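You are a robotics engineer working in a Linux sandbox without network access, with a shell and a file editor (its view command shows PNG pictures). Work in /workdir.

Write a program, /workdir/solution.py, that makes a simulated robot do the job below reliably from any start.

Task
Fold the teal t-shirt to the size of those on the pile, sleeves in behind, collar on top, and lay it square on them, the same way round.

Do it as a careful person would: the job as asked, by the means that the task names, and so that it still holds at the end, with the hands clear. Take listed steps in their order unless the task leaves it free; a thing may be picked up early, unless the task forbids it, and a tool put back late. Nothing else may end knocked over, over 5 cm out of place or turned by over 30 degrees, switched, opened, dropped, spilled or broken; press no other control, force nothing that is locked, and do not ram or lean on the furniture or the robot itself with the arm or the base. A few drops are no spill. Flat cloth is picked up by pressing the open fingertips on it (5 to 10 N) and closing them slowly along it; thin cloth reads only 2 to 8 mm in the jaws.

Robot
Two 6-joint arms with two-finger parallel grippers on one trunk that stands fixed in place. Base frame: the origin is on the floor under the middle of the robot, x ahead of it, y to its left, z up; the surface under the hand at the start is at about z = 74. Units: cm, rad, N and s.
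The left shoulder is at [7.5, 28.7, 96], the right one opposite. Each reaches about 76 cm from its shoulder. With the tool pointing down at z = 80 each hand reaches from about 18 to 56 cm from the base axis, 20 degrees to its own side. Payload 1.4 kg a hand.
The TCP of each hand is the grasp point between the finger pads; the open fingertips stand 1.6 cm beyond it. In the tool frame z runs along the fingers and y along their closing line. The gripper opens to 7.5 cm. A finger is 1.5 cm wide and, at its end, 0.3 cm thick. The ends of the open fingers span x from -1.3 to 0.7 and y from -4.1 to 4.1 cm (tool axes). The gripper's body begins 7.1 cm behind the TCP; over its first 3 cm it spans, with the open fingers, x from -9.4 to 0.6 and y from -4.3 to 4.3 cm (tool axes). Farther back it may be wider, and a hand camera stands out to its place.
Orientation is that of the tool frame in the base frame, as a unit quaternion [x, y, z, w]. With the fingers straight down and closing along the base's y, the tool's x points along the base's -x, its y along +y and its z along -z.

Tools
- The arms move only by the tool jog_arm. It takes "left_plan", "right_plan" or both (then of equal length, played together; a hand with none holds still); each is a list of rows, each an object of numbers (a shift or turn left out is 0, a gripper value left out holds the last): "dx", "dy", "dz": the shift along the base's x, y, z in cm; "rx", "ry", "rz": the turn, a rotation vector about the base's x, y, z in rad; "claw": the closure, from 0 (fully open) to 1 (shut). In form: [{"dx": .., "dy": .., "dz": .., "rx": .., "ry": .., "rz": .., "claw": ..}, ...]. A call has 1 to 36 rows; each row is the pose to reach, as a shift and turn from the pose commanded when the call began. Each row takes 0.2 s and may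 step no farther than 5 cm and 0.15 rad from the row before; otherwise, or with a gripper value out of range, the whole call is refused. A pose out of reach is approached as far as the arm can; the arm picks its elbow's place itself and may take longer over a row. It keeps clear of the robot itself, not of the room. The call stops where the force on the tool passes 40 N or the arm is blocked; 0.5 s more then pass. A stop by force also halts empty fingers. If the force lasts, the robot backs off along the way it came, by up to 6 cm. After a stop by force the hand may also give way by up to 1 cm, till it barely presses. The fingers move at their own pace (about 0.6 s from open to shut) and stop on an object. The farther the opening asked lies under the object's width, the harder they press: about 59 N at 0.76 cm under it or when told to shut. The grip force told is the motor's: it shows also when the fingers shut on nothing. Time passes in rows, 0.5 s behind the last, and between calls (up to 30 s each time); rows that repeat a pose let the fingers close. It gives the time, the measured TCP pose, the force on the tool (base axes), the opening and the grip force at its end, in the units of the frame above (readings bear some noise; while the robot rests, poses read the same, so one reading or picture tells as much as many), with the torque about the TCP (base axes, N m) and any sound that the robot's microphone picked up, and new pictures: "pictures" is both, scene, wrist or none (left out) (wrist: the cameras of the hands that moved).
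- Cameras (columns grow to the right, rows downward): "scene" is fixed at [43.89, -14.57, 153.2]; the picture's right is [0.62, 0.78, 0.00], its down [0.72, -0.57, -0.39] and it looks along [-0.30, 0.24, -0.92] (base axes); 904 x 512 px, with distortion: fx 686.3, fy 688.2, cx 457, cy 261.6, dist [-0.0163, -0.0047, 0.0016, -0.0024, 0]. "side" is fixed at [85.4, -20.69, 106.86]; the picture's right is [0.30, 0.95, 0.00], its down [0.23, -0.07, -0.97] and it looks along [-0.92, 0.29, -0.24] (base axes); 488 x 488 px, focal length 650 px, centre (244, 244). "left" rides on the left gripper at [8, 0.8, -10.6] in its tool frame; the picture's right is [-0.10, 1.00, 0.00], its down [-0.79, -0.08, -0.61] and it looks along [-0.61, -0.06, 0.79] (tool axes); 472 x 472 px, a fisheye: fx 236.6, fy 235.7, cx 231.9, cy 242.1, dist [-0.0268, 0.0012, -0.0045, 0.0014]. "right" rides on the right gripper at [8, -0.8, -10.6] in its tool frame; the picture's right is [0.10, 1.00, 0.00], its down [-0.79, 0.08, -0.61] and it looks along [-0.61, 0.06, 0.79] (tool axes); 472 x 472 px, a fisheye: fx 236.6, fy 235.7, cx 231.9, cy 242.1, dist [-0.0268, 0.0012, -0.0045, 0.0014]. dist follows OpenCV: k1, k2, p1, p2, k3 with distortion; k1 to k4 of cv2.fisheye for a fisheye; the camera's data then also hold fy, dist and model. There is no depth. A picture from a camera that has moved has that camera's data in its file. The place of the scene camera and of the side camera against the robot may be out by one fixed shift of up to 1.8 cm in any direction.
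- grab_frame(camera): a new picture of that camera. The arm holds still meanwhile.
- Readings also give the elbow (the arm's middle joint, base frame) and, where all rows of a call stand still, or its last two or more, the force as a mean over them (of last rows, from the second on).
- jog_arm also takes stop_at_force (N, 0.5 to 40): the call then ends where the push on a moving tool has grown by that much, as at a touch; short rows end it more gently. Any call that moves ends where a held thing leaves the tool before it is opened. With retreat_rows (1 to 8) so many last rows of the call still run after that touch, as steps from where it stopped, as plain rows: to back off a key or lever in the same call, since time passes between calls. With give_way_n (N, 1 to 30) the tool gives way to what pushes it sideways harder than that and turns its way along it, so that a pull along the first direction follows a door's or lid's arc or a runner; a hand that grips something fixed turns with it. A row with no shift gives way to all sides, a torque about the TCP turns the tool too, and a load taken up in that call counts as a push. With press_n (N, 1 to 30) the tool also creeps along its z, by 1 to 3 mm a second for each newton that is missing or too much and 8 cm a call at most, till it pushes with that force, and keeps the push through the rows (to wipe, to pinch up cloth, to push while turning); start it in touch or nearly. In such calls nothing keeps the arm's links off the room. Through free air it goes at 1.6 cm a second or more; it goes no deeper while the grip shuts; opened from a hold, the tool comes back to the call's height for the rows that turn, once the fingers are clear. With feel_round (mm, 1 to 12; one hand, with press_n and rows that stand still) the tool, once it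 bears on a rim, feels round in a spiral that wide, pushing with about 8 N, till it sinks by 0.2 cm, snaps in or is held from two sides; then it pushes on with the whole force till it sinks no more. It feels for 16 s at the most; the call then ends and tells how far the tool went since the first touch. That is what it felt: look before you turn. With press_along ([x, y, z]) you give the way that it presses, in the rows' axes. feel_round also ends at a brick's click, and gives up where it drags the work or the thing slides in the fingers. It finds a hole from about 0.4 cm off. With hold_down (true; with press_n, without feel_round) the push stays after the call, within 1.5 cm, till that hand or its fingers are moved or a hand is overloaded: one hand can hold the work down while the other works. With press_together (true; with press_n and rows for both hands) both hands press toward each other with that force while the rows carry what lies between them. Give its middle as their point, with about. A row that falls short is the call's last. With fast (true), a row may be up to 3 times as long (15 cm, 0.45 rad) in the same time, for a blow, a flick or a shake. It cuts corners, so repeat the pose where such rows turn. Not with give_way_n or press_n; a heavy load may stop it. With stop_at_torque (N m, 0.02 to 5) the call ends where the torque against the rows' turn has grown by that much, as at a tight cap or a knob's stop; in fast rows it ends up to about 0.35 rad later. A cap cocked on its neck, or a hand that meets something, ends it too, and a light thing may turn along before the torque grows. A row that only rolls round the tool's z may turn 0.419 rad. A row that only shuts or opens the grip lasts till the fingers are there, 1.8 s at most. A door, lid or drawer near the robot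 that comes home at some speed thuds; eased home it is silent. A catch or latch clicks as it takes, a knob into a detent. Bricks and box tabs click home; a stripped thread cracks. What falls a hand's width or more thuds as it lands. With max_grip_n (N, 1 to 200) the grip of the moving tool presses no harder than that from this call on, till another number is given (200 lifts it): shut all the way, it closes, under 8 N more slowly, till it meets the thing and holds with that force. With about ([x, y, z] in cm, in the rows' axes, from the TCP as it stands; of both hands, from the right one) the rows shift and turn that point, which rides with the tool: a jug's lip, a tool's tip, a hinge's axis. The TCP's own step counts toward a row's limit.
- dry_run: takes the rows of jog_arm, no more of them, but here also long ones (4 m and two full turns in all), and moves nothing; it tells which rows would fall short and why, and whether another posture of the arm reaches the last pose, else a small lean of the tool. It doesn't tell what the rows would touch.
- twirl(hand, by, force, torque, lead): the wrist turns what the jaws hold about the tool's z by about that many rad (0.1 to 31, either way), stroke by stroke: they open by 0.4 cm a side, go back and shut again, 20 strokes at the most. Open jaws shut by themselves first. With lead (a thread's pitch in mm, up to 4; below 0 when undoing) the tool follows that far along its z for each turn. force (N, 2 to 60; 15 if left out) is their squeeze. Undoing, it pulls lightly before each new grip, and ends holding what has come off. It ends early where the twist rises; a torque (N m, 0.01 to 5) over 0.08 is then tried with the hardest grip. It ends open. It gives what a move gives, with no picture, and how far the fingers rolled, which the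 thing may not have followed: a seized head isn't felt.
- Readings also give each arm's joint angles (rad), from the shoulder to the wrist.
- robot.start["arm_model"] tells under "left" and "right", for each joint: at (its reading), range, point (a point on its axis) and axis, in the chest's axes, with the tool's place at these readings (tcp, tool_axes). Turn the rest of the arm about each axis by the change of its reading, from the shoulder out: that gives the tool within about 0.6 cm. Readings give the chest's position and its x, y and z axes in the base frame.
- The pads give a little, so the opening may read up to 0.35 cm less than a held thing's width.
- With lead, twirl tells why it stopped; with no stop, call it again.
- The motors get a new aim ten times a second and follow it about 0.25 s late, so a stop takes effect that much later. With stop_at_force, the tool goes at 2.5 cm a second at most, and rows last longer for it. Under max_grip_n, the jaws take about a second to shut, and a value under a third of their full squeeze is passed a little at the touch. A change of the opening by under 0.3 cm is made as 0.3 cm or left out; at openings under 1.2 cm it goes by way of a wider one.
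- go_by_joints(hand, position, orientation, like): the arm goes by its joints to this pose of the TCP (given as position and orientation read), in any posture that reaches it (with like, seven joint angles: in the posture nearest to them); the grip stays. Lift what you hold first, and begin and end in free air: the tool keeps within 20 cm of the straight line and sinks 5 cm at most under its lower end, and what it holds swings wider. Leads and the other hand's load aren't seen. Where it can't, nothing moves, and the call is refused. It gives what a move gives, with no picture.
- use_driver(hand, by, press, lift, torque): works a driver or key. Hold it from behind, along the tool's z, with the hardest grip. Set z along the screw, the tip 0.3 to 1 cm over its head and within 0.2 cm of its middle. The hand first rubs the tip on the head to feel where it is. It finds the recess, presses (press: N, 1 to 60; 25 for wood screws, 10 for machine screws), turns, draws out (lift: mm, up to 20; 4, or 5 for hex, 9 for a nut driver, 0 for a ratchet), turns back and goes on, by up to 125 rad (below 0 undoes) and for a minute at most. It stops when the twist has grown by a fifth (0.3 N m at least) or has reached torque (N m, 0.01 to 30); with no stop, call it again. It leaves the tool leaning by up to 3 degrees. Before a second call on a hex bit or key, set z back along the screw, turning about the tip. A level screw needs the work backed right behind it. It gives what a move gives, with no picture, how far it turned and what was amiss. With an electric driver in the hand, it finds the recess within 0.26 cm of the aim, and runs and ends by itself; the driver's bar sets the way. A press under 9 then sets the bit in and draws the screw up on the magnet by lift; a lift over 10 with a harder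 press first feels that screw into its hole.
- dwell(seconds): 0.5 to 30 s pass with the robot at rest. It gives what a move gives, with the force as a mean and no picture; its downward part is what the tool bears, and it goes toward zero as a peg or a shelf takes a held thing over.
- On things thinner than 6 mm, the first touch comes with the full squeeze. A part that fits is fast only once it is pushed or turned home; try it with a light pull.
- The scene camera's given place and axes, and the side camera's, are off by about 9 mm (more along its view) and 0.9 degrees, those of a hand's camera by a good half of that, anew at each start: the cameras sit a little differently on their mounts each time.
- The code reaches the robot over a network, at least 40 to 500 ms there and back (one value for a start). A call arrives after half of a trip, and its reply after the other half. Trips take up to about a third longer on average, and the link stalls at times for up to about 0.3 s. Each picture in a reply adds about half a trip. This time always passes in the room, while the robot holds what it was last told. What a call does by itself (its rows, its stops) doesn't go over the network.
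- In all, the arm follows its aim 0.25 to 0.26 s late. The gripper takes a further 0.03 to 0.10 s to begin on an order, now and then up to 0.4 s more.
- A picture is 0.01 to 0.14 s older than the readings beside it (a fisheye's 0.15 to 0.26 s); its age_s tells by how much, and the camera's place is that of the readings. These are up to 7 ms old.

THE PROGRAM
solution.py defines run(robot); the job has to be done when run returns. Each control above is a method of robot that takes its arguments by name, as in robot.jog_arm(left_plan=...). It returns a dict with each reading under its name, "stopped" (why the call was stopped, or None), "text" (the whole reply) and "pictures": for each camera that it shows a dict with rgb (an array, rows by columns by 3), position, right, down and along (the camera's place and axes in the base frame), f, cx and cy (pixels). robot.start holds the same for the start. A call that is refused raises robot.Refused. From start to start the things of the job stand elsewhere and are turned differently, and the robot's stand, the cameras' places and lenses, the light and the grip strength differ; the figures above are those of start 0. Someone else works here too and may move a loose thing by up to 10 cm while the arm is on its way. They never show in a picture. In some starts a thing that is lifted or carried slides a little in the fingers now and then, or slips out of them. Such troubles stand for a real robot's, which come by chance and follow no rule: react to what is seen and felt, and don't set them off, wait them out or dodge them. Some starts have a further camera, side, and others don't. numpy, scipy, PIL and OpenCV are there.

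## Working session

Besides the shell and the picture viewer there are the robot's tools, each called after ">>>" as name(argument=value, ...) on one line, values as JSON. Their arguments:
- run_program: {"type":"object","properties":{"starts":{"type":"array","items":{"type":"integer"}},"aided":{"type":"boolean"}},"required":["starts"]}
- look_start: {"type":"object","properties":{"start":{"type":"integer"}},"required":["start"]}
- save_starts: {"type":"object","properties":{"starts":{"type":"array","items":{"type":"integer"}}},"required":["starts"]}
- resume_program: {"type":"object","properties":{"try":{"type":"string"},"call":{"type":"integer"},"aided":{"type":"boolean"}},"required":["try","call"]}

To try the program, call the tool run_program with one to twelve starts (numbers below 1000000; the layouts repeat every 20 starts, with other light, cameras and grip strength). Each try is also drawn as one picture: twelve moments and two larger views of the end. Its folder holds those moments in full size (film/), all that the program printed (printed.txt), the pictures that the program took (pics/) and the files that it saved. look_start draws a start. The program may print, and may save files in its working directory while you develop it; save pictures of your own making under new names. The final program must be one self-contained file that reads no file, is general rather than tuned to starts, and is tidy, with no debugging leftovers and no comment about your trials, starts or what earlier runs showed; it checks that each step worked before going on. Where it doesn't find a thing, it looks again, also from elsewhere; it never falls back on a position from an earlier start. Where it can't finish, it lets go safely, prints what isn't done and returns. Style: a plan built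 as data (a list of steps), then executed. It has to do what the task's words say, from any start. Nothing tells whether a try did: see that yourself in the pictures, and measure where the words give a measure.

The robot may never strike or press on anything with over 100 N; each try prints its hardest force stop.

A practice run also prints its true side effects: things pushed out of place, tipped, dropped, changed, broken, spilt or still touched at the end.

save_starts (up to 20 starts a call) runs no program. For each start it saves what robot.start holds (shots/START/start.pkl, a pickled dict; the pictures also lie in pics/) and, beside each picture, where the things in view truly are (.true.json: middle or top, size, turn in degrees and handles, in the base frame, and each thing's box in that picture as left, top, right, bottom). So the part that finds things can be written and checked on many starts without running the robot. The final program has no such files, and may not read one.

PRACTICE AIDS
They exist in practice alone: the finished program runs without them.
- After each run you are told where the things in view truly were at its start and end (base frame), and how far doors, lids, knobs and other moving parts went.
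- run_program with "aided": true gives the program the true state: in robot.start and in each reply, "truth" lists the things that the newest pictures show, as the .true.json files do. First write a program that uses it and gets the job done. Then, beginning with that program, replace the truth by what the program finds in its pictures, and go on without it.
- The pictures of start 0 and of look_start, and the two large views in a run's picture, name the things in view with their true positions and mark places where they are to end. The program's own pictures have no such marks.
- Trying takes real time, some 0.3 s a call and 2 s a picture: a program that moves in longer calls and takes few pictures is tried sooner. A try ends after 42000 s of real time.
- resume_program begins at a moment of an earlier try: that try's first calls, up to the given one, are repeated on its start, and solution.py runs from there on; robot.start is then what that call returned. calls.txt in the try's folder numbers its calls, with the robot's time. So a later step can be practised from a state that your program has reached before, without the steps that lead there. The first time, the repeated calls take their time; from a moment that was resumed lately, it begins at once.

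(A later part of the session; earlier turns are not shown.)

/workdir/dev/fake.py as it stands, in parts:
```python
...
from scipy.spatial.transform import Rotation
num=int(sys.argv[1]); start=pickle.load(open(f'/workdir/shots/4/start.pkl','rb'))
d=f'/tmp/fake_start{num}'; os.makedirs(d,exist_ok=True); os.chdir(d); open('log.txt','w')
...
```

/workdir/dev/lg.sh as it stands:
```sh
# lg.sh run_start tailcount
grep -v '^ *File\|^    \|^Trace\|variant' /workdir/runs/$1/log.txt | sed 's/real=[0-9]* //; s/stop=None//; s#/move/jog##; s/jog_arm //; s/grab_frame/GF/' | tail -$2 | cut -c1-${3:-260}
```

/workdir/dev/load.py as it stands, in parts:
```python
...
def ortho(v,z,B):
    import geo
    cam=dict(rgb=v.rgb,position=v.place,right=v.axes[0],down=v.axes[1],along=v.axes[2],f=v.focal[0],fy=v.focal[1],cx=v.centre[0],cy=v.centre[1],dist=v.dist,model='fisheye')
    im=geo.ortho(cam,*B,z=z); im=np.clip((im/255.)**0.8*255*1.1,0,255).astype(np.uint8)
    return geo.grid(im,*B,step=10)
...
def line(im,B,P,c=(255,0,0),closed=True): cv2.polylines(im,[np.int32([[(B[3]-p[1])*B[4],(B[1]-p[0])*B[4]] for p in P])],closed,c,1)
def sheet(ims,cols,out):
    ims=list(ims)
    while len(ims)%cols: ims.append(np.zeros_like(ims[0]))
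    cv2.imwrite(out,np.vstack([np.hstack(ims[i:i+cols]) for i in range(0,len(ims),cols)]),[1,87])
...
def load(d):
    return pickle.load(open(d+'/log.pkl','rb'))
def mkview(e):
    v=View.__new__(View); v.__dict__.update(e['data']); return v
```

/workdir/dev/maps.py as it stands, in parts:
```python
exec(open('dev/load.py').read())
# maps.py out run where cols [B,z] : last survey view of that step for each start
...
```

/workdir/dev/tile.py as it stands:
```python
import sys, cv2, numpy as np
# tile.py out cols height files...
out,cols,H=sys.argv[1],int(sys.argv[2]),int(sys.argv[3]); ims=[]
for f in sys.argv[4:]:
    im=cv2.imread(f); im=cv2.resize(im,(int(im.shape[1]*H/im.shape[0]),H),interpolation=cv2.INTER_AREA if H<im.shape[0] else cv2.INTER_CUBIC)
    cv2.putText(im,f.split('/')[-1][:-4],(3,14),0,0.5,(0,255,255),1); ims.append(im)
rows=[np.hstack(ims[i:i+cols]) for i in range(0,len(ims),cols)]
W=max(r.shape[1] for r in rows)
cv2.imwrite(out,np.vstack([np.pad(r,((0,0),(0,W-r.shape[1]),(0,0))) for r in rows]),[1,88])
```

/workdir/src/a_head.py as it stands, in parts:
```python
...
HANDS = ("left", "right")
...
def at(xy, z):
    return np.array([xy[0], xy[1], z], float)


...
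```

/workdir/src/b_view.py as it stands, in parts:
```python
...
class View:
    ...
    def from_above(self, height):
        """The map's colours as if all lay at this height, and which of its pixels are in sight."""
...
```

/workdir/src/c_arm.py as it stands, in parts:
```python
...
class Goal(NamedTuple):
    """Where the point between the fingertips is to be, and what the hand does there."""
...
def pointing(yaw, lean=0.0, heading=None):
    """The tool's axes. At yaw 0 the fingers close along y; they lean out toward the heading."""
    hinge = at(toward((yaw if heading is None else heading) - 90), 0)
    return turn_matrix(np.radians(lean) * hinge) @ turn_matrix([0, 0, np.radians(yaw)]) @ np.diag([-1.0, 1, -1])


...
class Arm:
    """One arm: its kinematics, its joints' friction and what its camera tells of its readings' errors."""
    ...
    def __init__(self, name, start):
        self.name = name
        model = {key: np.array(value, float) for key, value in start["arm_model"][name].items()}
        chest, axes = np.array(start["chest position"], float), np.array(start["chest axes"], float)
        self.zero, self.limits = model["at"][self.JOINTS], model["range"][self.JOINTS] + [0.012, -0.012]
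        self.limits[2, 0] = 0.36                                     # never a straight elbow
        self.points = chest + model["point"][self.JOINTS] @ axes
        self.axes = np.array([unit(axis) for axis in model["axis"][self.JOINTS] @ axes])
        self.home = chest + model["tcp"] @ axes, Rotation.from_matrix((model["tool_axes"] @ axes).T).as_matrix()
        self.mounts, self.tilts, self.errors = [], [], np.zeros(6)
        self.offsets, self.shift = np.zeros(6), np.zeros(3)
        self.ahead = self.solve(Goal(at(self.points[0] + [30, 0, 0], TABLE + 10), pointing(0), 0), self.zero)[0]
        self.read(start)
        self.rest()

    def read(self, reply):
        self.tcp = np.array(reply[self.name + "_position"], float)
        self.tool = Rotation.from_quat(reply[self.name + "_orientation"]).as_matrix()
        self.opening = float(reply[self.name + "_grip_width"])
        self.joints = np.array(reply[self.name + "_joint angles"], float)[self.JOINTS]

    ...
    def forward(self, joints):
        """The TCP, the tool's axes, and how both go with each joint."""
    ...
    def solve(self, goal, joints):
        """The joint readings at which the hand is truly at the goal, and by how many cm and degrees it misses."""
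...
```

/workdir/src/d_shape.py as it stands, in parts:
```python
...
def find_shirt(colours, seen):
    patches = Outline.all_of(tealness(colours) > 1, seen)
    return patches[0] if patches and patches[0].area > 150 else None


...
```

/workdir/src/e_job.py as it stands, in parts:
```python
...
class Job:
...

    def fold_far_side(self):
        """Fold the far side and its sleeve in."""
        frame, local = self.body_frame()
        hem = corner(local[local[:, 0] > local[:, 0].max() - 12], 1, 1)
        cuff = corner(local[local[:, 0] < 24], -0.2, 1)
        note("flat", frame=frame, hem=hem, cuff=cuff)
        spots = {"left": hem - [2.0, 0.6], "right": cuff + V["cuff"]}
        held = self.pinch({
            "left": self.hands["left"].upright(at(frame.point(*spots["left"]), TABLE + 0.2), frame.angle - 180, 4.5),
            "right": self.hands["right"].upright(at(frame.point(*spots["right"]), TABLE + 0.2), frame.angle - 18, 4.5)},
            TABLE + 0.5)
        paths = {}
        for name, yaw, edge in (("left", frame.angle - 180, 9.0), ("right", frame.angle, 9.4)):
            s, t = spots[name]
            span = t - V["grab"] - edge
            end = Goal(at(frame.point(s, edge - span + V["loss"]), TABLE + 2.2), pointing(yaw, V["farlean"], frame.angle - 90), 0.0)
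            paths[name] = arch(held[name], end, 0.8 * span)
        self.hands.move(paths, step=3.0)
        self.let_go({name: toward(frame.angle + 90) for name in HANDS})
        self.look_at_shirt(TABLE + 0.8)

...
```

View /workdir/view/a.jpg

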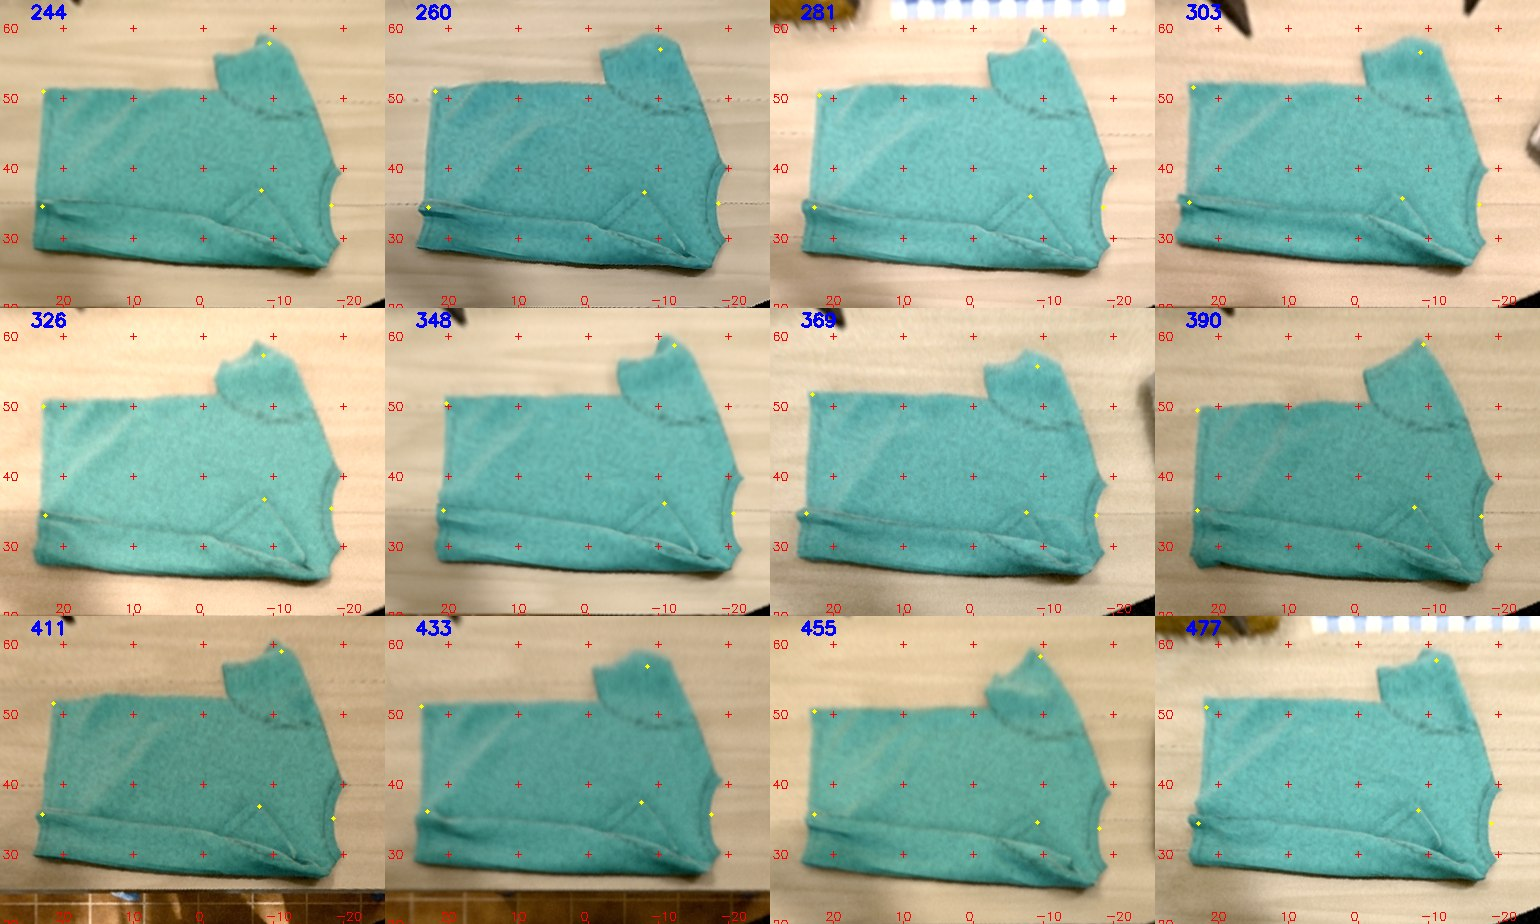

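View /workdir/view/b.jpg

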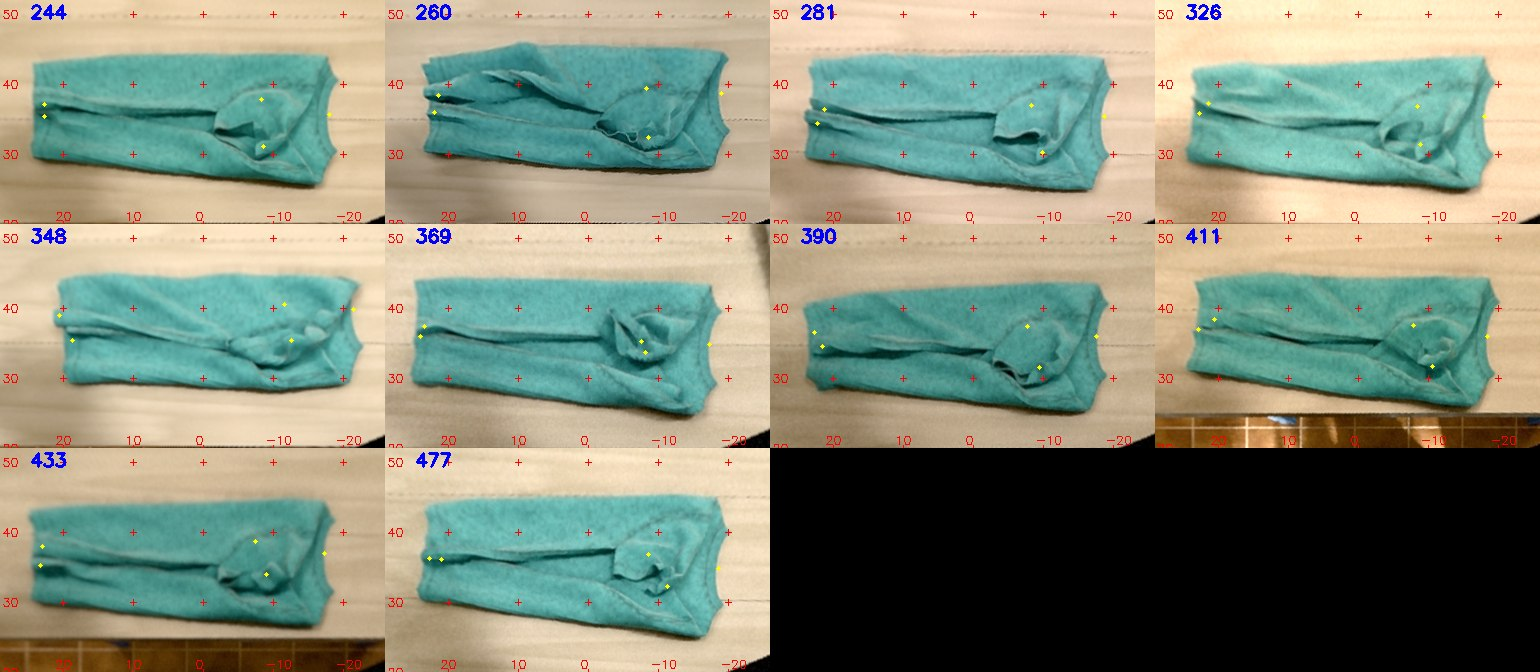

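```bash
cd /workdir; cat > dev/u4.py <<'E'
exec(open('dev/load.py').read())
np.set_printoptions(precision=2)
for d in sorted(glob.glob('runs/007_*')):
    L=load(d); print(d[-3:],end=' ')
    V=[e for e in L if e['kind']=='view' and e['name']=='right']; print('err',np.degrees(V[-1]['errors']).round(1), end=' ')
    for e in L:
        if e['kind']=='jog_arm' and 'fold_far_side/pinch' in e['where']:
            r=e['reply']; q=np.array(r['right_joint angles']); print('| q3',q[3],'q4',q[4],'F',r['right_wrist_force'],end='')
        if e['kind']=='note' and e['tag']=='slip' and 'far_side' in e['where'] and e['name']=='right': print(' slip',e['slip'].round(1),end='')
        if e['kind']=='note' and e['tag']=='sunk' and 'far_side' in e['where']: print(' sunk',round(e['sunk']['right'],1),end='')
    print()
s=pickle.load(open('shots/4/start.pkl','rb')); print(s['arm_model']['right']['range']); A=Arm('right',s)
for p in ((56,-8),(58,-8),(61,-8)):
    for yaw in (113,90,72,55,40,23):
        print(p,yaw,[ (l,round(A.solve(Goal(at(p,74.2),pointing(yaw,l),0),A.ahead)[0][2],2)) for l in (0,20,25,30,35,40)].__repr__().replace('np.float64',''))
E
python dev/u4.py; for s in 348 326 281 390 477; do echo == $s; sh dev/lg.sh 007_start$s 8 330| grep -v GF; done
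```

```text
244 err [-0.1  0.5  1.2 -0.4  0.1 -0.1] | q3 0.644 q4 1.047 F [-6.9, -2.0, -0.4] slip [-0.  -0.2 -0.2]| q3 0.712 q4 0.922 F [2.9, -0.5, 14.3] sunk -0.3| q3 0.719 q4 0.925 F [1.7, 1.0, 7.5]
260 err [-0.1  4.4 -0.4 -0.1  0.1 -0.1] | q3 0.56 q4 1.065 F [-5.6, -2.9, 0.1] slip [-1.4  1.5 -6.7]| q3 0.571 q4 1.031 F [2.0, 0.7, 13.2] sunk 0.0| q3 0.565 q4 1.0 F [-7.0, -2.8, 8.1]
281 err [-0.   0.   2.3  0.1  0.2 -0.2] | q3 0.419 q4 1.169 F [-3.2, -1.1, 0.5] slip [-0.5 -0.1  0.1]| q3 0.513 q4 1.045 F [0.6, -1.0, 12.9] sunk -0.2| q3 0.475 q4 1.042 F [-5.6, -1.1, 8.6]
303 err [ 0.1  3.8  0.2 -0.8 -0.   0.3] | q3 0.454 q4 1.154 F [-6.4, -3.1, 0.1] slip [-1.5  0.5 -6.1]| q3 0.436 q4 1.15 F [-8.2, -1.9, 20.8] sunk -2.2| q3 0.515 q4 1.145 F [-24.6, -7.4, 17.5] sunk -0.2| q3 0.531 q4 1.091 F [4.2, 1.8, 1.1]
326 err [-0.1  1.5  0.2  1.9 -0.2 -0. ] | q3 0.585 q4 1.063 F [-6.7, -1.7, -0.7] slip [-0.  -0.9  0.4]| q3 0.677 q4 0.929 F [3.5, -1.6, 14.4] sunk -0.3| q3 0.684 q4 0.932 F [-0.3, -1.2, 14.0]
348 err [-0.1 -4.2  1.2  1.2  0.1  0.1] | q3 0.553 q4 1.089 F [-2.6, 0.6, -0.2] slip [ 2.2 -0.1  1.8]| q3 1.004 q4 0.78 F [-7.3, -2.6, 18.5] sunk -2.2| q3 0.969 q4 0.749 F [-4.6, -0.8, 9.1]
369 err [-0.   1.2  0.  -2.  -0.3 -0. ] | q3 0.559 q4 1.11 F [-3.7, -1.3, -0.7] slip [-0.3 -0.7  0.4]| q3 0.658 q4 0.963 F [-3.7, -3.1, 11.5] sunk -0.2| q3 0.642 q4 0.97 F [-4.3, -2.1, 8.9]
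390 err [-0.1  1.8 -0.2  3.   0.   0.2] | q3 0.614 q4 1.04 F [-6.7, -2.0, -0.7] slip [-0.5 -0.5  0. ]| q3 0.667 q4 0.923 F [2.2, -1.3, 14.2] sunk -0.2| q3 0.654 q4 0.915 F [-2.0, -1.1, 6.9]
411 err [-0.1  0.7  0.5  0.1  0.2 -0.3] | q3 0.586 q4 1.038 F [-7.5, -1.8, -0.6] slip [-0.4 -0.8  0.5]| q3 0.623 q4 0.927 F [3.2, -1.2, 15.2] sunk -0.3| q3 0.632 q4 0.913 F [0.2, 1.1, 12.5]
433 err [-0.   1.3 -1.2 -4.3  0.4  0.1] | q3 0.567 q4 1.065 F [-7.2, -1.9, 0.1] slip [-0.1 -1.1  0.9]| q3 0.607 q4 0.946 F [2.1, -0.9, 14.0] sunk -0.2| q3 0.597 q4 0.946 F [-4.5, -1.7, 10.4]
455 err [ 0.  -0.5 -0.4  1.  -0.  -0.1] | q3 0.389 q4 1.168 F [-1.0, -0.2, 0.4] slip [ 0.1 -0.   0. ]| q3 0.618 q4 0.972 F [3.4, 1.2, 2.8]
477 err [ 0.   0.   2.2 -3.3 -0.  -0.4] | q3 0.543 q4 1.114 F [-5.8, -1.9, -1.1] slip [-0.4 -0.9  0.5]| q3 0.614 q4 0.974 F [0.7, -1.0, 13.7] sunk -0.2| q3 0.6 q4 0.972 F [-4.7, -1.4, 9.1]
[[-2.58309, 3.01942], [-1.53589, 2.05949], [0.0, 0.0], [0.03491, 3.05433], [-1.53589, 1.53589], [0.03491, 3.10669], [-2.05949, 2.05949]]
(56, -8) 113 [(0, (0.38)), (20, (0.38)), (25, (0.38)), (30, (0.38)), (35, (0.38)), (40, (0.38))]
(56, -8) 90 [(0, (0.38)), (20, (0.55)), (25, (0.71)), (30, (0.81)), (35, (0.9)), (40, (0.96))]
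(56, -8) 72 [(0, (0.38)), (20, (0.78)), (25, (0.96)), (30, (1.1)), (35, (1.22)), (40, (1.32))]
(56, -8) 55 [(0, (0.38)), (20, (0.9)), (25, (1.1)), (30, (1.26)), (35, (1.39)), (40, (1.51))]
(56, -8) 40 [(0, (0.38)), (20, (0.96)), (25, (1.17)), (30, (1.34)), (35, (1.48)), (40, (1.6))]
(56, -8) 23 [(0, (0.38)), (20, (0.98)), (25, (1.19)), (30, (1.36)), (35, (1.51)), (40, (1.64))]
(58, -8) 113 [(0, (0.38)), (20, (0.38)), (25, (0.38)), (30, (0.38)), (35, (0.38)), (40, (0.38))]
(58, -8) 90 [(0, (0.38)), (20, (0.38)), (25, (0.38)), (30, (0.41)), (35, (0.59)), (40, (0.7))]
(58, -8) 72 [(0, (0.38)), (20, (0.38)), (25, (0.71)), (30, (0.9)), (35, (1.04)), (40, (1.16))]
(58, -8) 55 [(0, (0.38)), (20, (0.62)), (25, (0.9)), (30, (1.1)), (35, (1.25)), (40, (1.38))]
(58, -8) 40 [(0, (0.38)), (20, (0.71)), (25, (0.99)), (30, (1.19)), (35, (1.35)), (40, (1.48))]
(58, -8) 23 [(0, (0.38)), (20, (0.75)), (25, (1.02)), (30, (1.22)), (35, (1.38)), (40, (1.52))]
(61, -8) 113 [(0, (0.38)), (20, (0.38)), (25, (0.38)), (30, (0.38)), (35, (0.38)), (40, (0.38))]
(61, -8) 90 [(0, (0.38)), (20, (0.38)), (25, (0.38)), (30, (0.38)), (35, (0.38)), (40, (0.38))]
(61, -8) 72 [(0, (0.38)), (20, (0.38)), (25, (0.38)), (30, (0.38)), (35, (0.67)), (40, (0.85))]
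(61, -8) 55 [(0, (0.38)), (20, (0.38)), (25, (0.38)), (30, (0.77)), (35, (0.99)), (40, (1.15))]
(61, -8) 40 [(0, (0.38)), (20, (0.38)), (25, (0.59)), (30, (0.91)), (35, (1.12)), (40, (1.28))]
(61, -8) 23 [(0, (0.38)), (20, (0.38)), (25, (0.66)), (30, (0.96)), (35, (1.17)), (40, (1.33))]
== 348
22 fold_far_side/let_go t=45.2  | l n=7 p=[36.91, 17.45, 87.54] F=[-0.5, -0.1, -1.5] w=3.48 g=0.0 | r n=7 p=[30.16, -11.12, 86.69] F=[0.2, -0.6, -2.8] w=3.52 g=0.1
  # miss {'left': [0.66, -0.49, 0.53], 'right': [0.53, 0.64, 0.59]}
23 fold_far_side/look_at_shirt/survey t=49.0  | l n=15 p=[32.79, 36.2, 94.69] F=[-3.1, -0.5, -2.1] w=7.48 g=0.1 | r n=15 p=[29.65, -4.56, 101.89] F=[-1.9, -1.7, -3.5] w=7.5 g=0.1
  # miss {'left': [-0.09, -0.09, -0.02], 'right': [-0.12, -0.04, -0.17]}
  # strip {'frame': [[36.4, -21.63], 89.0], 'length': 42.19, 'width': 16.13, 'collar': -0.91, 'hem': 41.91}
25 fold_in_half/pinch t=53.0 stop=stopped in row 14 (right hand): the arm was blocked; the commanded pose is now the measured one | l n=14 p=[28.87, -12.36, 82.98] F=[2.6, -4.5, 0.4] w=4.48 g=0.1 | r n=14 p=[41.5, -17.88, 83.95] F=[0.6, -0.9, -0.9] w=4.5 g=0.0
<run_path>.Trouble: a move was cut short: stopped in row 14 (right hand): the arm was blocked; the commanded pose is now the measured one
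== 326
  # slip {'name': 'left', 'slip': [-0.48, -0.19, 0.11], 'doubt': 0.0, 'goal': [42.36, -15.74, 74.4]}
  # slip {'name': 'right', 'slip': [-0.05, 0.31, 0.2], 'doubt': 0.0, 'goal': [26.43, -14.63, 74.4]}
32 fold_in_half/pinch t=54.0  | l n=4 p=[42.14, -14.4, 76.08] F=[0.7, -1.8, 14.7] w=4.51 g=0.0 | r n=4 p=[24.26, -16.38, 75.81] F=[-6.1, -2.8, 28.9] w=4.46 g=0.1
  # miss {'left': [-0.48, 0.42, 0.49], 'right': [-1.96, -1.42, -0.15]}
  # sunk {'sunk': {'left': -0.49, 'right': 0.15}}
33 fold_in_half/pinch t=55.1 stop=stopped in row 2 (right hand): the force on the tool passed its limit at 40 N (the readings are from after the stop); the commanded pose is now the measured one | l n=2 p=[41.93, -15.01, 76.37] F=[-1.4, -0.3, 4.0] w=1.24 g=2.0 | r n=2 p=[24.76, -16.53, 75.88] F=[-0.3, -0.8, 6.9] w=0.16 g=57.5
<run_path>.Trouble: a move was cut short: stopped in row 2 (right hand): the force on the tool passed its limit at 40 N (the readings are from after the stop); the commanded pose is now the measured one
== 281
25 fold_in_half/pinch t=47.5  | l n=9 p=[42.24, 21.95, 81.58] F=[-0.2, 1.1, 2.0] w=4.5 g=0.0 | r n=9 p=[24.81, 20.37, 81.84] F=[-1.9, -5.8, 0.1] w=4.46 g=0.2
  # miss {'left': [-0.01, 0.15, -0.15], 'right': [-0.24, -0.33, -0.04]}
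  # slip {'name': 'left', 'slip': [0.27, -0.29, -0.03], 'doubt': 0.0, 'goal': [42.8, 21.5, 74.4]}
  # slip {'name': 'right', 'slip': [0.02, -1.0, 0.05], 'doubt': 0.0, 'goal': [26.2, 21.5, 74.4]}
28 fold_in_half/pinch t=49.2  | l n=4 p=[41.51, 22.03, 78.12] F=[0.0, -0.9, 1.5] w=4.5 g=0.1 | r n=4 p=[25.05, 21.11, 80.55] F=[-1.6, -5.8, -0.5] w=4.46 g=0.1
<run_path>.Trouble: a move was cut short: right hand out of reach, approached as far as the arm can: row 2 (row 2: the arm would meet the robot's body; short by 2.1 cm and 0.052 rad)
== 390
  # slip {'name': 'right', 'slip': [0.35, -0.09, -0.57], 'doubt': 0.0, 'goal': [30.17, 22.42, 74.4]}
28 fold_in_half/pinch t=54.5  | l n=4 p=[44.53, 22.27, 75.63] F=[-2.4, 0.0, 14.6] w=4.47 g=0.1 | r n=4 p=[28.9, 22.08, 76.49] F=[-1.5, -5.1, 12.3] w=4.49 g=0.3
  # miss {'left': [-1.05, 0.18, 0.01], 'right': [-0.38, -0.72, 0.53]}
  # sunk {'sunk': {'left': -0.01, 'right': -0.53}}
29 fold_in_half/pinch t=56.0  | l n=3 p=[45.44, 22.3, 75.55] F=[-5.9, 0.3, 8.6] w=0.0 g=34.4 | r n=3 p=[29.78, 22.34, 76.56] F=[-3.0, -6.6, 8.5] w=0.23 g=56.0
  # miss {'left': [-0.18, 0.19, -0.03], 'right': [0.5, -0.44, 0.52]}
  # held {'widths': {'left': 0.0, 'right': 0.23}}
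<run_path>.Trouble: the fingers shut on nothing
== 477
  # sunk {'sunk': {'left': 0.23, 'right': -0.62}}
29 fold_in_half/pinch t=53.2  | l n=1 p=[46.11, 20.45, 75.75] F=[-7.8, 1.7, 15.0] w=4.47 g=0.0 | r n=1 p=[29.89, 21.68, 76.42] F=[1.1, 3.8, 8.8] w=4.5 g=0.2
  # miss {'left': [-1.52, 0.21, 0.26], 'right': [0.36, -0.45, 0.73]}
  # sunk {'sunk': {'left': -0.26, 'right': -0.73}}
30 fold_in_half/pinch t=54.6  | l n=3 p=[46.58, 20.7, 75.74] F=[-4.9, 2.5, 14.0] w=0.0 g=42.7 | r n=3 p=[30.22, 21.47, 76.31] F=[0.9, -3.0, 13.0] w=0.3 g=55.7
  # miss {'left': [-1.08, 0.46, 0.2], 'right': [0.72, -0.67, 0.66]}
  # held {'widths': {'left': 0.0, 'right': 0.3}}
<run_path>.Trouble: the fingers shut on nothing
```

```bash
cd /workdir; cat > dev/u5.py <<'E'
exec(open('dev/load.py').read())
rows=[];ims=[];B=(40,70,-25,10,11)
for d in sorted(glob.glob('runs/007_*')):
    L=load(d)
    for h in HANDS:
        eps=np.degrees([e for e in L if e['kind']=='view' and e['name']==h][-1]['errors'][1]); o=f"{d[-3:]} {h[0]} {eps:5.1f}"
        for st in ('lay_out','far_side','in_half'):
            s=[e for e in L if e['kind']=='note' and e['tag']=='slip' and st in e['where'] and e['name']==h]
            k=[e for e in L if e['kind']=='note' and e['tag']=='sunk' and st in e['where']]
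            if s and k: o+=" | "+" ".join(f"{x:5.1f}" for x in s[0]['slip'])+f" z{-k[0]['sunk'][h]:5.1f}"
        rows.append((h,eps,o))
    if d[-3:] in ('260','303','348','244'):
        e=[e for e in L if e['kind']=='view' and e['name']=='right' and 'far_side/pinch' in e['where']][0]; v=mkview(e)
        im=ortho(v,74.5,B); v0=mkview([e for e in L if e['kind']=='view' and 'lay_out/look' in e['where']][0])
        O=find_shirt(*v0.from_above(74.5)); line(im,B,O.points); ims.append(np.vstack([im,cv2.resize(v.rgb[:,:,::-1],(im.shape[1],)*2)]))
for r in sorted(rows): print(r[2])
sheet(ims,4,'view/a.jpg')
E
python dev/u5.py
```

```text
455 l  -4.0 |  -0.2  -0.9   0.2 z  0.3
369 l  -4.0 |  -0.1  -0.5   0.6 z  0.2 |   0.2  -0.1  -0.1 z  0.1
390 l  -1.9 |   0.0  -0.9   0.2 z  0.2 |  -0.0  -0.8  -0.1 z  0.1 |   0.2  -0.6   0.2 z  0.0
281 l  -1.7 |   0.3  -0.2   0.5 z  0.2 |   0.1  -0.3   0.0 z  0.1
326 l  -0.8 |   0.0  -0.7   0.1 z  0.3 |   0.3  -0.9   0.2 z  0.0 |  -0.5  -0.2   0.1 z  0.5
411 l   0.7 |   0.3  -0.4   0.1 z  0.1 |   0.0  -0.8   0.0 z -0.1
260 l   1.1 |   0.2  -0.3   0.5 z  0.1 |   0.5  -0.4   0.0 z -0.0 |   0.7  -0.5   0.0 z -0.0
477 l   1.8 |   1.0  -0.0   0.0 z  0.4 |   1.1  -0.1  -0.1 z -0.0 |   0.8  -0.0  -0.0 z -0.2
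348 l   2.6 |   0.3  -0.4   0.7 z  0.1 |   0.6  -0.4  -0.2 z -0.1
433 l   3.1 |  -1.8   0.2  -1.0 z  2.3 |   0.0  -0.7   0.1 z -0.1
244 l   3.4 |   0.2  -0.8   0.4 z  0.1 |   0.5  -0.3  -0.1 z -0.2 |   0.1   0.1   0.1 z -0.1
303 l   4.3 |   0.5  -0.6   0.6 z -0.2 |   0.6  -0.3   0.2 z -0.3
348 r  -4.2 |   0.2   1.0  -0.0 z  0.2 |   2.2  -0.1   1.8 z  2.2
455 r  -0.5 |   0.2   0.6  -0.2 z  0.1
281 r   0.0 |  -0.3   0.6  -0.1 z  0.1 |  -0.5  -0.1   0.1 z  0.2
477 r   0.0 |  -0.1   1.0  -0.0 z  0.2 |  -0.4  -0.9   0.5 z  0.2 |   0.6  -0.2  -1.0 z  0.6
244 r   0.5 |  -0.1   0.5  -0.5 z  0.0 |  -0.0  -0.2  -0.2 z  0.3 |   0.3  -0.3  -0.6 z  0.7
411 r   0.7 |   0.0   1.1  -0.2 z  0.0 |  -0.4  -0.8   0.5 z  0.3
369 r   1.2 |  -0.6   0.7  -0.5 z  0.1 |  -0.3  -0.7   0.4 z  0.2
433 r   1.3 |   0.4   1.0  -0.3 z  0.1 |  -0.1  -1.1   0.9 z  0.2
326 r   1.5 |  -0.1   1.1  -0.1 z  0.1 |  -0.0  -0.9   0.4 z  0.3 |  -0.0   0.3   0.2 z -0.1
390 r   1.8 |   0.0   0.3  -0.1 z  0.0 |  -0.5  -0.5   0.0 z  0.2 |   0.4  -0.1  -0.6 z  0.5
303 r   3.8 |  -0.3   0.7   0.0 z  0.0 |  -1.5   0.5  -6.1 z  2.2
260 r   4.4 |  -0.4   0.9  -0.2 z  0.0 |  -1.4   1.5  -6.7 z -0.0 |   0.5  -0.5  -0.5 z  0.5
```

View /workdir/view/a.jpg

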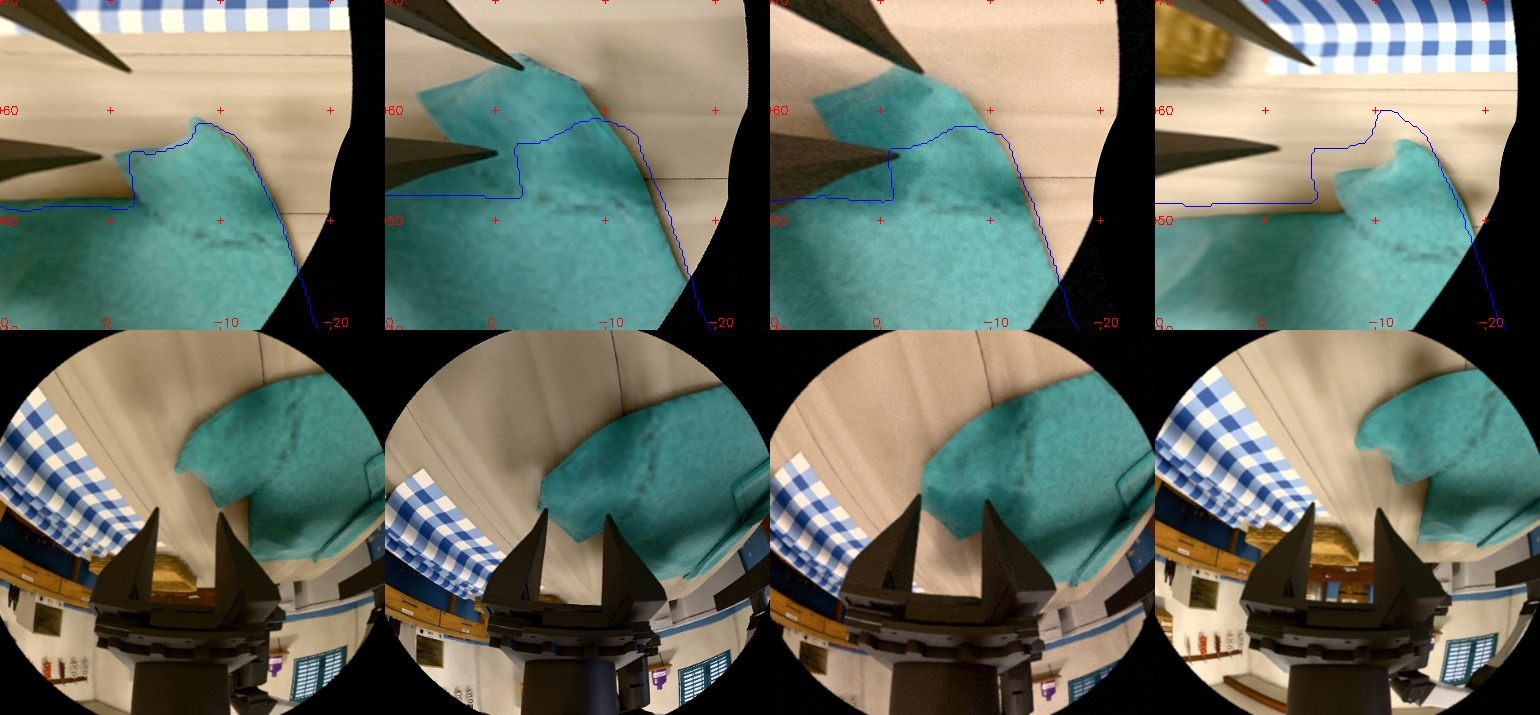

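```bash
cd /workdir; cat > dev/u6.py <<'E'
exec(open('dev/load.py').read())
I=pickle.load(open('view/cal.pkl','rb')); print(I[0].keys())
RA=[];RB=[]
for k in range(6):
    s=pickle.load(open(f'shots/{k}/start.pkl','rb'))
    for h in HANDS:
        A=Arm(h,s); its=[i for i in I if i['k']==k and i['h']==h]; J=[A.forward(i['q']) for i in its]
        D=np.vstack([np.c_[j[3][:,A.OFF_JOINTS],j[1][:,:2]] for j in J]); y=np.concatenate([i['e'] for i in its])
        x=np.linalg.solve(D.T@D/np.radians(.4)**2+np.diag(A.ERROR_SPREAD**-2),D.T@y/np.radians(.4)**2); off=np.zeros(6); off[A.OFF_JOINTS]=x[:4]
        sh=A.forward(A.ahead)[0]-A.forward(A.ahead+off)[0]
        print(k,h,np.degrees(x))
        for i,j in zip(its,J):
            pa=A.forward(i['q']+off)[0]+sh-j[0]
            if i['q'][2]>0.9: RA.append(i['d']-pa); RB.append(i['d'])
            if abs(x[1])>0.05: print('   q3',i['q'][2].round(2),'tcp',j[0],'d',i['d'],'model',pa,'res rot',np.degrees(i['e']-np.c_[j[3][:,A.OFF_JOINTS],j[1][:,:2]]@x))
np.set_printoptions(precision=2)
for R in (RA,RB): R=np.array(R); print(R.mean(0),R.std(0),np.median(np.abs(R),0))
E
python dev/u6.py
```

```text
dict_keys(['k', 'h', 'q', 'fr', 'rays', 'd', 'e', 'tcp', 'err'])
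0 left [-0.1  1.3 -0.2  3.  -0.  -0.2]
0 right [-0.2  4.5 -0.7  0.4 -0.2 -0.3]
   q3 1.61 tcp [ 30.9 -12.3  96.1] d [0.3 0.2 0.1] model [ 0.2 -1.  -0. ] res rot [ 0.1 -0.1  0.1]
   q3 1.41 tcp [ 33.2  -6.6 100.6] d [-0.1  0.1  0. ] model [ 0.3 -1.3 -0.5] res rot [-0.1  0.1 -0.1]
   q3 1.66 tcp [ 36.  -32.2 100. ] d [-0.   0.2  0.5] model [-0.   0.1 -0.4] res rot [-0.1 -0.   0.3]
   q3 2.14 tcp [ 30.  -16.9  83.7] d [0.2 0.3 0.3] model [ 0.2 -1.2 -0.2] res rot [ 0.4  0.1 -0.1]
   q3 0.63 tcp [ 59.1 -12.   84.3] d [-4.   0.  -2.1] model [ 0.  -0.6 -0.7] res rot [-0.9  0.2 -0.2]
   q3 1.62 tcp [ 39.5 -11.9  82.1] d [-0.1  0.4 -0.2] model [ 0.2 -1.1 -0.2] res rot [0.3 0.1 0. ]
   q3 1.41 tcp [34.3 -5.9 99.6] d [-0.1  0.1 -0.1] model [ 0.3 -1.3 -0.5] res rot [-0.  -0.1  0. ]
   q3 1.4 tcp [ 43.5 -14.6  84.6] d [-0.   0.   0.5] model [ 0.1 -0.8 -0.1] res rot [ 0.1 -0.1 -0.1]
   q3 1.53 tcp [36.2 -8.6 83.1] d [ 0.2 -0.2 -0.1] model [ 0.3 -1.1  0. ] res rot [ 0.1 -0.1 -0.1]
   q3 2.29 tcp [ 29.6 -36.   85.8] d [ 0.7 -0.2 -0.4] model [-0.   0.1 -0.3] res rot [ 0.3 -0.  -0.2]
   q3 1.66 tcp [ 36.1 -32.1 100. ] d [-0.1  0.2  0.6] model [-0.   0.1 -0.4] res rot [0.  0.1 0.1]
1 left [-0.  -1.5  1.6  1.2  0.1  0.2]
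1 right [-0.1  0.2  2.1  0.1 -0.1 -0.2]
2 left [-0.1 -0.1  0.3 -1.7 -0.4 -0.4]
2 right [-0.1  2.5  0.5 -0.2  0.6 -0.4]
3 left [-0.2  4.3  1.8 -0.3 -0.2 -0. ]
   q3 1.51 tcp [35.7 17.8 96.2] d [ 0.1 -0.1  0.3] model [ 0.3  0.6 -0.1] res rot [ 0.1 -0.2 -0.1]
   q3 1.86 tcp [31.8 36.4 94.9] d [ 0.1 -0.3  0.1] model [-0.1 -0.3 -0.1] res rot [-0.1  0.1  0.6]
   q3 1.53 tcp [ 34.    9.9 101.2] d [-0.  -0.1  0.2] model [ 0.7  1.  -0.6] res rot [ 0.3  0.3 -0.3]
   q3 1.73 tcp [41.9 19.6 83.9] d [ 0.  -0.5  0.2] model [ 0.4  0.6 -0.1] res rot [0.1 0.1 0. ]
   q3 1.1 tcp [53.2 19.1 83.8] d [-0.1 -0.7  0.1] model [ 0.2  0.5 -0.4] res rot [ 0.3 -0.5 -0.2]
   q3 1.76 tcp [40.7 19.1 82.2] d [-0.1 -0.3 -0.1] model [ 0.3  0.6 -0.1] res rot [ 0.1  0.  -0.1]
   q3 1.87 tcp [32.7 35.9 94.6] d [ 0.2 -0.5  0.4] model [-0.1 -0.3 -0.2] res rot [-0.5 -0.  -0.2]
   q3 1.14 tcp [ 30.9 -13.7  84.7] d [ 0.3  0.4 -0.3] model [ 1.5  1.3 -0.6] res rot [ 0.2 -0.2  0.1]
   q3 1.9 tcp [32.  36.3 94.8] d [ 0.3 -0.3  0.4] model [-0.1 -0.3 -0.1] res rot [-0.3 -0.1  0.3]
3 right [ 0.   4.1  0.  -0.6 -0.2  0.1]
   q3 1.63 tcp [ 29.6 -15.2  98.6] d [ 0.2 -0.3  0.2] model [ 0.2 -0.8 -0.1] res rot [ 0.2 -0.1  0. ]
   q3 1.41 tcp [ 33.1  -6.4 101.1] d [-0.3 -0.  -0.1] model [ 0.4 -1.2 -0.5] res rot [-0.3 -0.2 -0.1]
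   q3 1.63 tcp [ 36.4 -32.3  99.7] d [-0.2 -0.   0.3] model [-0.   0.1 -0.4] res rot [ 0.2 -0.1 -0.2]
   q3 2.14 tcp [ 30.2 -16.9  83.7] d [ 0.1 -0.1  0.3] model [ 0.4 -1.  -0.1] res rot [ 0.  -0.1 -0.1]
   q3 0.7 tcp [ 58.7 -12.1  84.1] d [-2.8  0.3 -2.2] model [ 0.1 -0.5 -0.7] res rot [-0.6  0.3  0.1]
   q3 1.64 tcp [ 39.5 -12.   81.9] d [-0.1  0.2  0. ] model [ 0.3 -0.9 -0.2] res rot [0.2 0.  0.2]
   q3 1.4 tcp [34.1 -5.9 99.7] d [-0.1 -0.2 -0.1] model [ 0.4 -1.2 -0.5] res rot [-0.2  0.   0.2]
   q3 1.43 tcp [ 43.  -14.9  84.3] d [ 0.1 -0.2  0.4] model [ 0.1 -0.7 -0.1] res rot [-0.1  0.2 -0.1]
   q3 1.53 tcp [36.2 -8.6 83. ] d [ 0.3 -0.3 -0.1] model [ 0.3 -0.9  0. ] res rot [-0.2 -0.1  0. ]
   q3 2.3 tcp [ 29.7 -36.2  86.1] d [ 0.3  0.6 -1.1] model [ 0.1  0.1 -0.3] res rot [ 0.1 -0.2 -0.8]
   q3 1.66 tcp [ 36.  -31.7 100. ] d [-0.1  0.2  0.6] model [-0.   0.1 -0.4] res rot [ 0.3 -0.2  0.8]
4 left [-0.1  3.8 -0.6 -4.2 -0.4 -0.6]
   q3 1.56 tcp [26.8  5.7 96.1] d [ 0.3 -0.3  0. ] model [ 0.4  1.1 -0.1] res rot [ 0.2 -0.2 -0.1]
   q3 1.9 tcp [31.2 36.1 94.8] d [-0.  -0.6  0.1] model [ 0.2 -0.3 -0.2] res rot [-0.3 -0.1  0.2]
   q3 1.54 tcp [ 33.7   9.7 101.1] d [-0.2 -0.3  0. ] model [ 0.3  1.  -0.5] res rot [ 0.1 -0.2 -0.3]
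   q3 1.76 tcp [41.  20.  83.3] d [-0.  -0.6  0.3] model [ 0.4  0.3 -0.3] res rot [ 0.2 -0.1  0.1]
   q3 1.11 tcp [53.2 19.1 83.9] d [-0.3 -0.7  0.1] model [ 0.3  0.1 -0.4] res rot [ 0.2 -0.3 -0. ]
   q3 1.75 tcp [40.8 18.8 82.1] d [-0.1 -0.5 -0. ] model [ 0.3  0.3 -0.2] res rot [0.  0.1 0. ]
   q3 1.9 tcp [32.  35.7 93.9] d [-0.  -0.9  0. ] model [ 0.2 -0.3 -0.2] res rot [-0.5 -0.1 -0.2]
   q3 1.14 tcp [ 30.5 -12.9  84.1] d [ 0.6 -0.1 -0.6] model [ 0.9  1.4 -0.4] res rot [ 0.6  0.2 -0. ]
   q3 1.9 tcp [31.9 36.4 94.8] d [-0.2 -0.3  0.5] model [ 0.2 -0.3 -0.2] res rot [-0.3 -0.3  0.4]
4 right [-0.1  0.4  1.5 -0.5  0.2  0.7]
5 left [-0.2 -3.3 -0.6 -1.5 -0.1 -0.1]
   q3 1.76 tcp [32.5 27.5 95.9] d [ 0.1 -0.2  0.3] model [-0.  -0.1  0. ] res rot [-0.2 -0.1 -0.1]
   q3 1.87 tcp [31.8 36.  94.8] d [-0.1 -0.2  0.5] model [0.1 0.2 0.1] res rot [-0.1  0.   0.7]
   q3 1.54 tcp [ 33.7  10.2 101. ] d [-0.1  0.1  0. ] model [-0.3 -0.8  0.4] res rot [ 0.1  0.1 -0.2]
   q3 1.73 tcp [41.8 19.5 84. ] d [ 0.  -0.4  0.2] model [-0.  -0.6  0.2] res rot [0.2 0.1 0.3]
   q3 1.1 tcp [53.2 18.8 84. ] d [-0.  -0.6 -0.3] model [ 0.1 -0.4  0.3] res rot [ 0.3 -0.4 -0.2]
   q3 1.76 tcp [40.4 19.1 82.1] d [-0.1 -0.1  0.2] model [ 0.  -0.6  0.1] res rot [ 0.   0.2 -0.2]
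   q3 1.9 tcp [32.1 35.8 94. ] d [ 0.  -0.4  0.5] model [0.1 0.2 0.1] res rot [-0.3 -0.3 -0.4]
   q3 1.15 tcp [ 29.6 -13.3  84.1] d [ 0.3  0.7 -0.2] model [-0.7 -1.2  0.4] res rot [ 0.5 -0.2 -0. ]
   q3 1.9 tcp [31.8 36.2 95. ] d [ 0.1 -0.2  0.6] model [0.1 0.2 0.2] res rot [-0.1 -0.4  0.4]
5 right [-0.1 -2.4 -0.   0.1  0.2 -0.3]
[-0.12 -0.1   0.2 ] [0.55 0.77 0.47] [0.21 0.43 0.3 ]
[ 0.01 -0.19  0.13] [0.5  0.53 0.44] [0.12 0.29 0.24]
```

```bash
cd /workdir; ls runs/007_start260/film runs/007_start260/pics | tr '\n' ' '; python dev/tile.py view/a.jpg 2 440 runs/007_start260/film/0[89]* runs/007_start260/film/1*; python - <<'E'
import pickle
D=pickle.load(open('/workdir/runs/006_start6/dry.pkl','rb'))
for d in D[5:8]: print(d)
E
```

```text
runs/007_start260/film: 00_0s.png 01_6s.png 02_11s.png 03_18s.png 04_25s.png 05_32s.png 06_40s.png 07_46s.png 08_52s.png 09_57s.png 10_59s.png 11_59s.png  runs/007_start260/pics: 000_left.json 000_left.png 000_right.json 000_right.png 000_scene.json 000_scene.png 000_side.json 000_side.png 002_right.json 002_right.png 005_right.json 005_right.png 006_left.json 006_left.png 008_left.json 008_left.png 010_right.json 010_right.png 019_right.json 019_right.png 022_left.json 022_left.png 023_right.json 023_right.png 031_right.json 031_right.png 033_left.json 033_left.png 034_right.json 034_right.png 038_scene.json 038_scene.png 039_scene.json 039_scene.png ((-35, 18, -45), (50, 25, 90), "right hand would fall short: row 8, 9, 10, 11 (row 8: the arm can't take that pose from this posture; short by 2.6 cm and 0.0 rad; no clear posture reaches the last pose from here)", {'stopped': None, 'right hand would fall short': "row 8, 9, 10, 11 (row 8: the arm can't take that pose from this posture; short by 2.6 cm and 0.0 rad; no clear posture reaches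 the last pose from here)", 'truth': [{'name': 'teal t-shirt', 'centre': [33.9, -9.5, 75.2], 'corners': [[41.0, -25.7, 74.2], [41.5, 7.4, 74.2], [26.9, 11.7, 74.6], [26.3, -30.5, 75.6]], 'top_z': 77.5, 'own_corners': [[41.1, 7.6, 75.1], [36.7, 4.7, 74.2], [48.3, -4.8, 74.8], [35.5, -19.1, 74.6]], 'lies_open': 0.47, 'neck': [35.5, -27.2, 74.2]}, {'name': 'folded yellow t-shirt', 'centre': [44.9, -46.7, 77.1], 'size': [18.9, 22.9, 2.1], 'yaw': -95.0, 'tilt': 0, 'foot_top_z': [76.1, 78.2]}, {'name': 'folded white t-shirt', 'centre': [44.7, -46.8, 75.0], 'size': [18.9, 22.9, 2.1], 'yaw': -98.0, 'tilt': 0, 'foot_top_z': [73.8, 76.2]}, {'name': 'checked napkin', 'centre': [78.9, -10.5, 75.3], 'corners': [[84.2, -28.6, 74.0], [93.1, 4.2, 74.0], [67.3, 7.0, 74.0], [68.0, -27.0, 74.0]], 'top_z': 78.0, 'own_corners': [[93.1, 4.2, 74.0], [67.3, 7.0, 74.0], [68.0, -27.0, 74.0], [84.2, -28.6, 74.0]], 'lies_open': 0.65}, {'name': 'wooden cruet stand', 'centre': [73.6, -44.0, 75.3], 'size': [22.4, 8.0, 2.6], 'yaw': 90.0, 'tilt': 0, 'foot_top_z': [74.0, 76.6]}]})
((-35, 18, -45), (50, 40, 70), 'right hand would fall short: row 11 (row 11: the arm is stretched; short by 3.1 cm and 0.0 rad; no clear posture reaches the last pose from here)', {'stopped': None, 'right hand would fall short': 'row 11 (row 11: the arm is stretched; short by 3.1 cm and 0.0 rad; no clear posture reaches the last pose from here)', 'truth': [{'name': 'teal t-shirt', 'centre': [33.9, -9.5, 75.2], 'corners': [[41.0, -25.7, 74.2], [41.5, 7.4, 74.2], [26.9, 11.7, 74.6], [26.3, -30.5, 75.6]], 'top_z': 77.5, 'own_corners': [[41.1, 7.6, 75.1], [36.7, 4.7, 74.2], [48.3, -4.8, 74.8], [35.5, -19.1, 74.6]], 'lies_open': 0.47, 'neck': [35.5, -27.2, 74.2]}, {'name': 'folded yellow t-shirt', 'centre': [44.9, -46.7, 77.1], 'size':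 [18.9, 22.9, 2.1], 'yaw': -95.0, 'tilt': 0, 'foot_top_z': [76.1, 78.2]}, {'name': 'folded white t-shirt', 'centre': [44.7, -46.8, 75.0], 'size': [18.9, 22.9, 2.1], 'yaw': -98.0, 'tilt': 0, 'foot_top_z': [73.8, 76.2]}, {'name': 'checked napkin', 'centre': [78.9, -10.5, 75.3], 'corners': [[84.2, -28.6, 74.0], [93.1, 4.2, 74.0], [67.3, 7.0, 74.0], [68.0, -27.0, 74.0]], 'top_z': 78.0, 'own_corners': [[93.1, 4.2, 74.0], [67.3, 7.0, 74.0], [68.0, -27.0, 74.0], [84.2, -28.6, 74.0]], 'lies_open': 0.65}, {'name': 'wooden cruet stand', 'centre': [73.6, -44.0, 75.3], 'size': [22.4, 8.0, 2.6], 'yaw': 90.0, 'tilt': 0, 'foot_top_z': [74.0, 76.6]}]})
((-35, 18, -45), (50, 40, 100), 'right hand would fall short: row 9, 10, 11 (row 9: the arm is stretched; short by 3.8 cm and 0.0 rad; no clear posture reaches the last pose from here)', {'stopped': None, 'right hand would fall short': 'row 9, 10, 11 (row 9: the arm is stretched; short by 3.8 cm and 0.0 rad; no clear posture reaches the last pose from here)', 'truth': [{'name': 'teal t-shirt', 'centre': [33.9, -9.5, 75.2], 'corners': [[41.0, -25.7, 74.2], [41.5, 7.4, 74.2], [26.9, 11.7, 74.6], [26.3, -30.5, 75.6]], 'top_z': 77.5, 'own_corners': [[41.1, 7.6, 75.1], [36.7, 4.7, 74.2], [48.3, -4.8, 74.8], [35.5, -19.1, 74.6]], 'lies_open': 0.47, 'neck': [35.5, -27.2, 74.2]}, {'name': 'folded yellow t-shirt', 'centre': [44.9, -46.7, 77.1], 'size': [18.9, 22.9, 2.1], 'yaw': -95.0, 'tilt': 0, 'foot_top_z': [76.1, 78.2]}, {'name': 'folded white t-shirt', 'centre': [44.7, -46.8, 75.0], 'size': [18.9, 22.9, 2.1], 'yaw': -98.0, 'tilt': 0, 'foot_top_z': [73.8, 76.2]}, {'name': 'checked napkin', 'centre': [78.9, -10.5, 75.3], 'corners': [[84.2, -28.6, 74.0], [93.1, 4.2, 74.0], [67.3, 7.0, 74.0], [68.0, -27.0, 74.0]], 'top_z': 78.0, 'own_corners': [[93.1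, 4.2, 74.0], [67.3, 7.0, 74.0], [68.0, -27.0, 74.0], [84.2, -28.6, 74.0]], 'lies_open': 0.65}, {'name': 'wooden cruet stand', 'centre': [73.6, -44.0, 75.3], 'size': [22.4, 8.0, 2.6], 'yaw': 90.0, 'tilt': 0, 'foot_top_z': [74.0, 76.6]}]})
```

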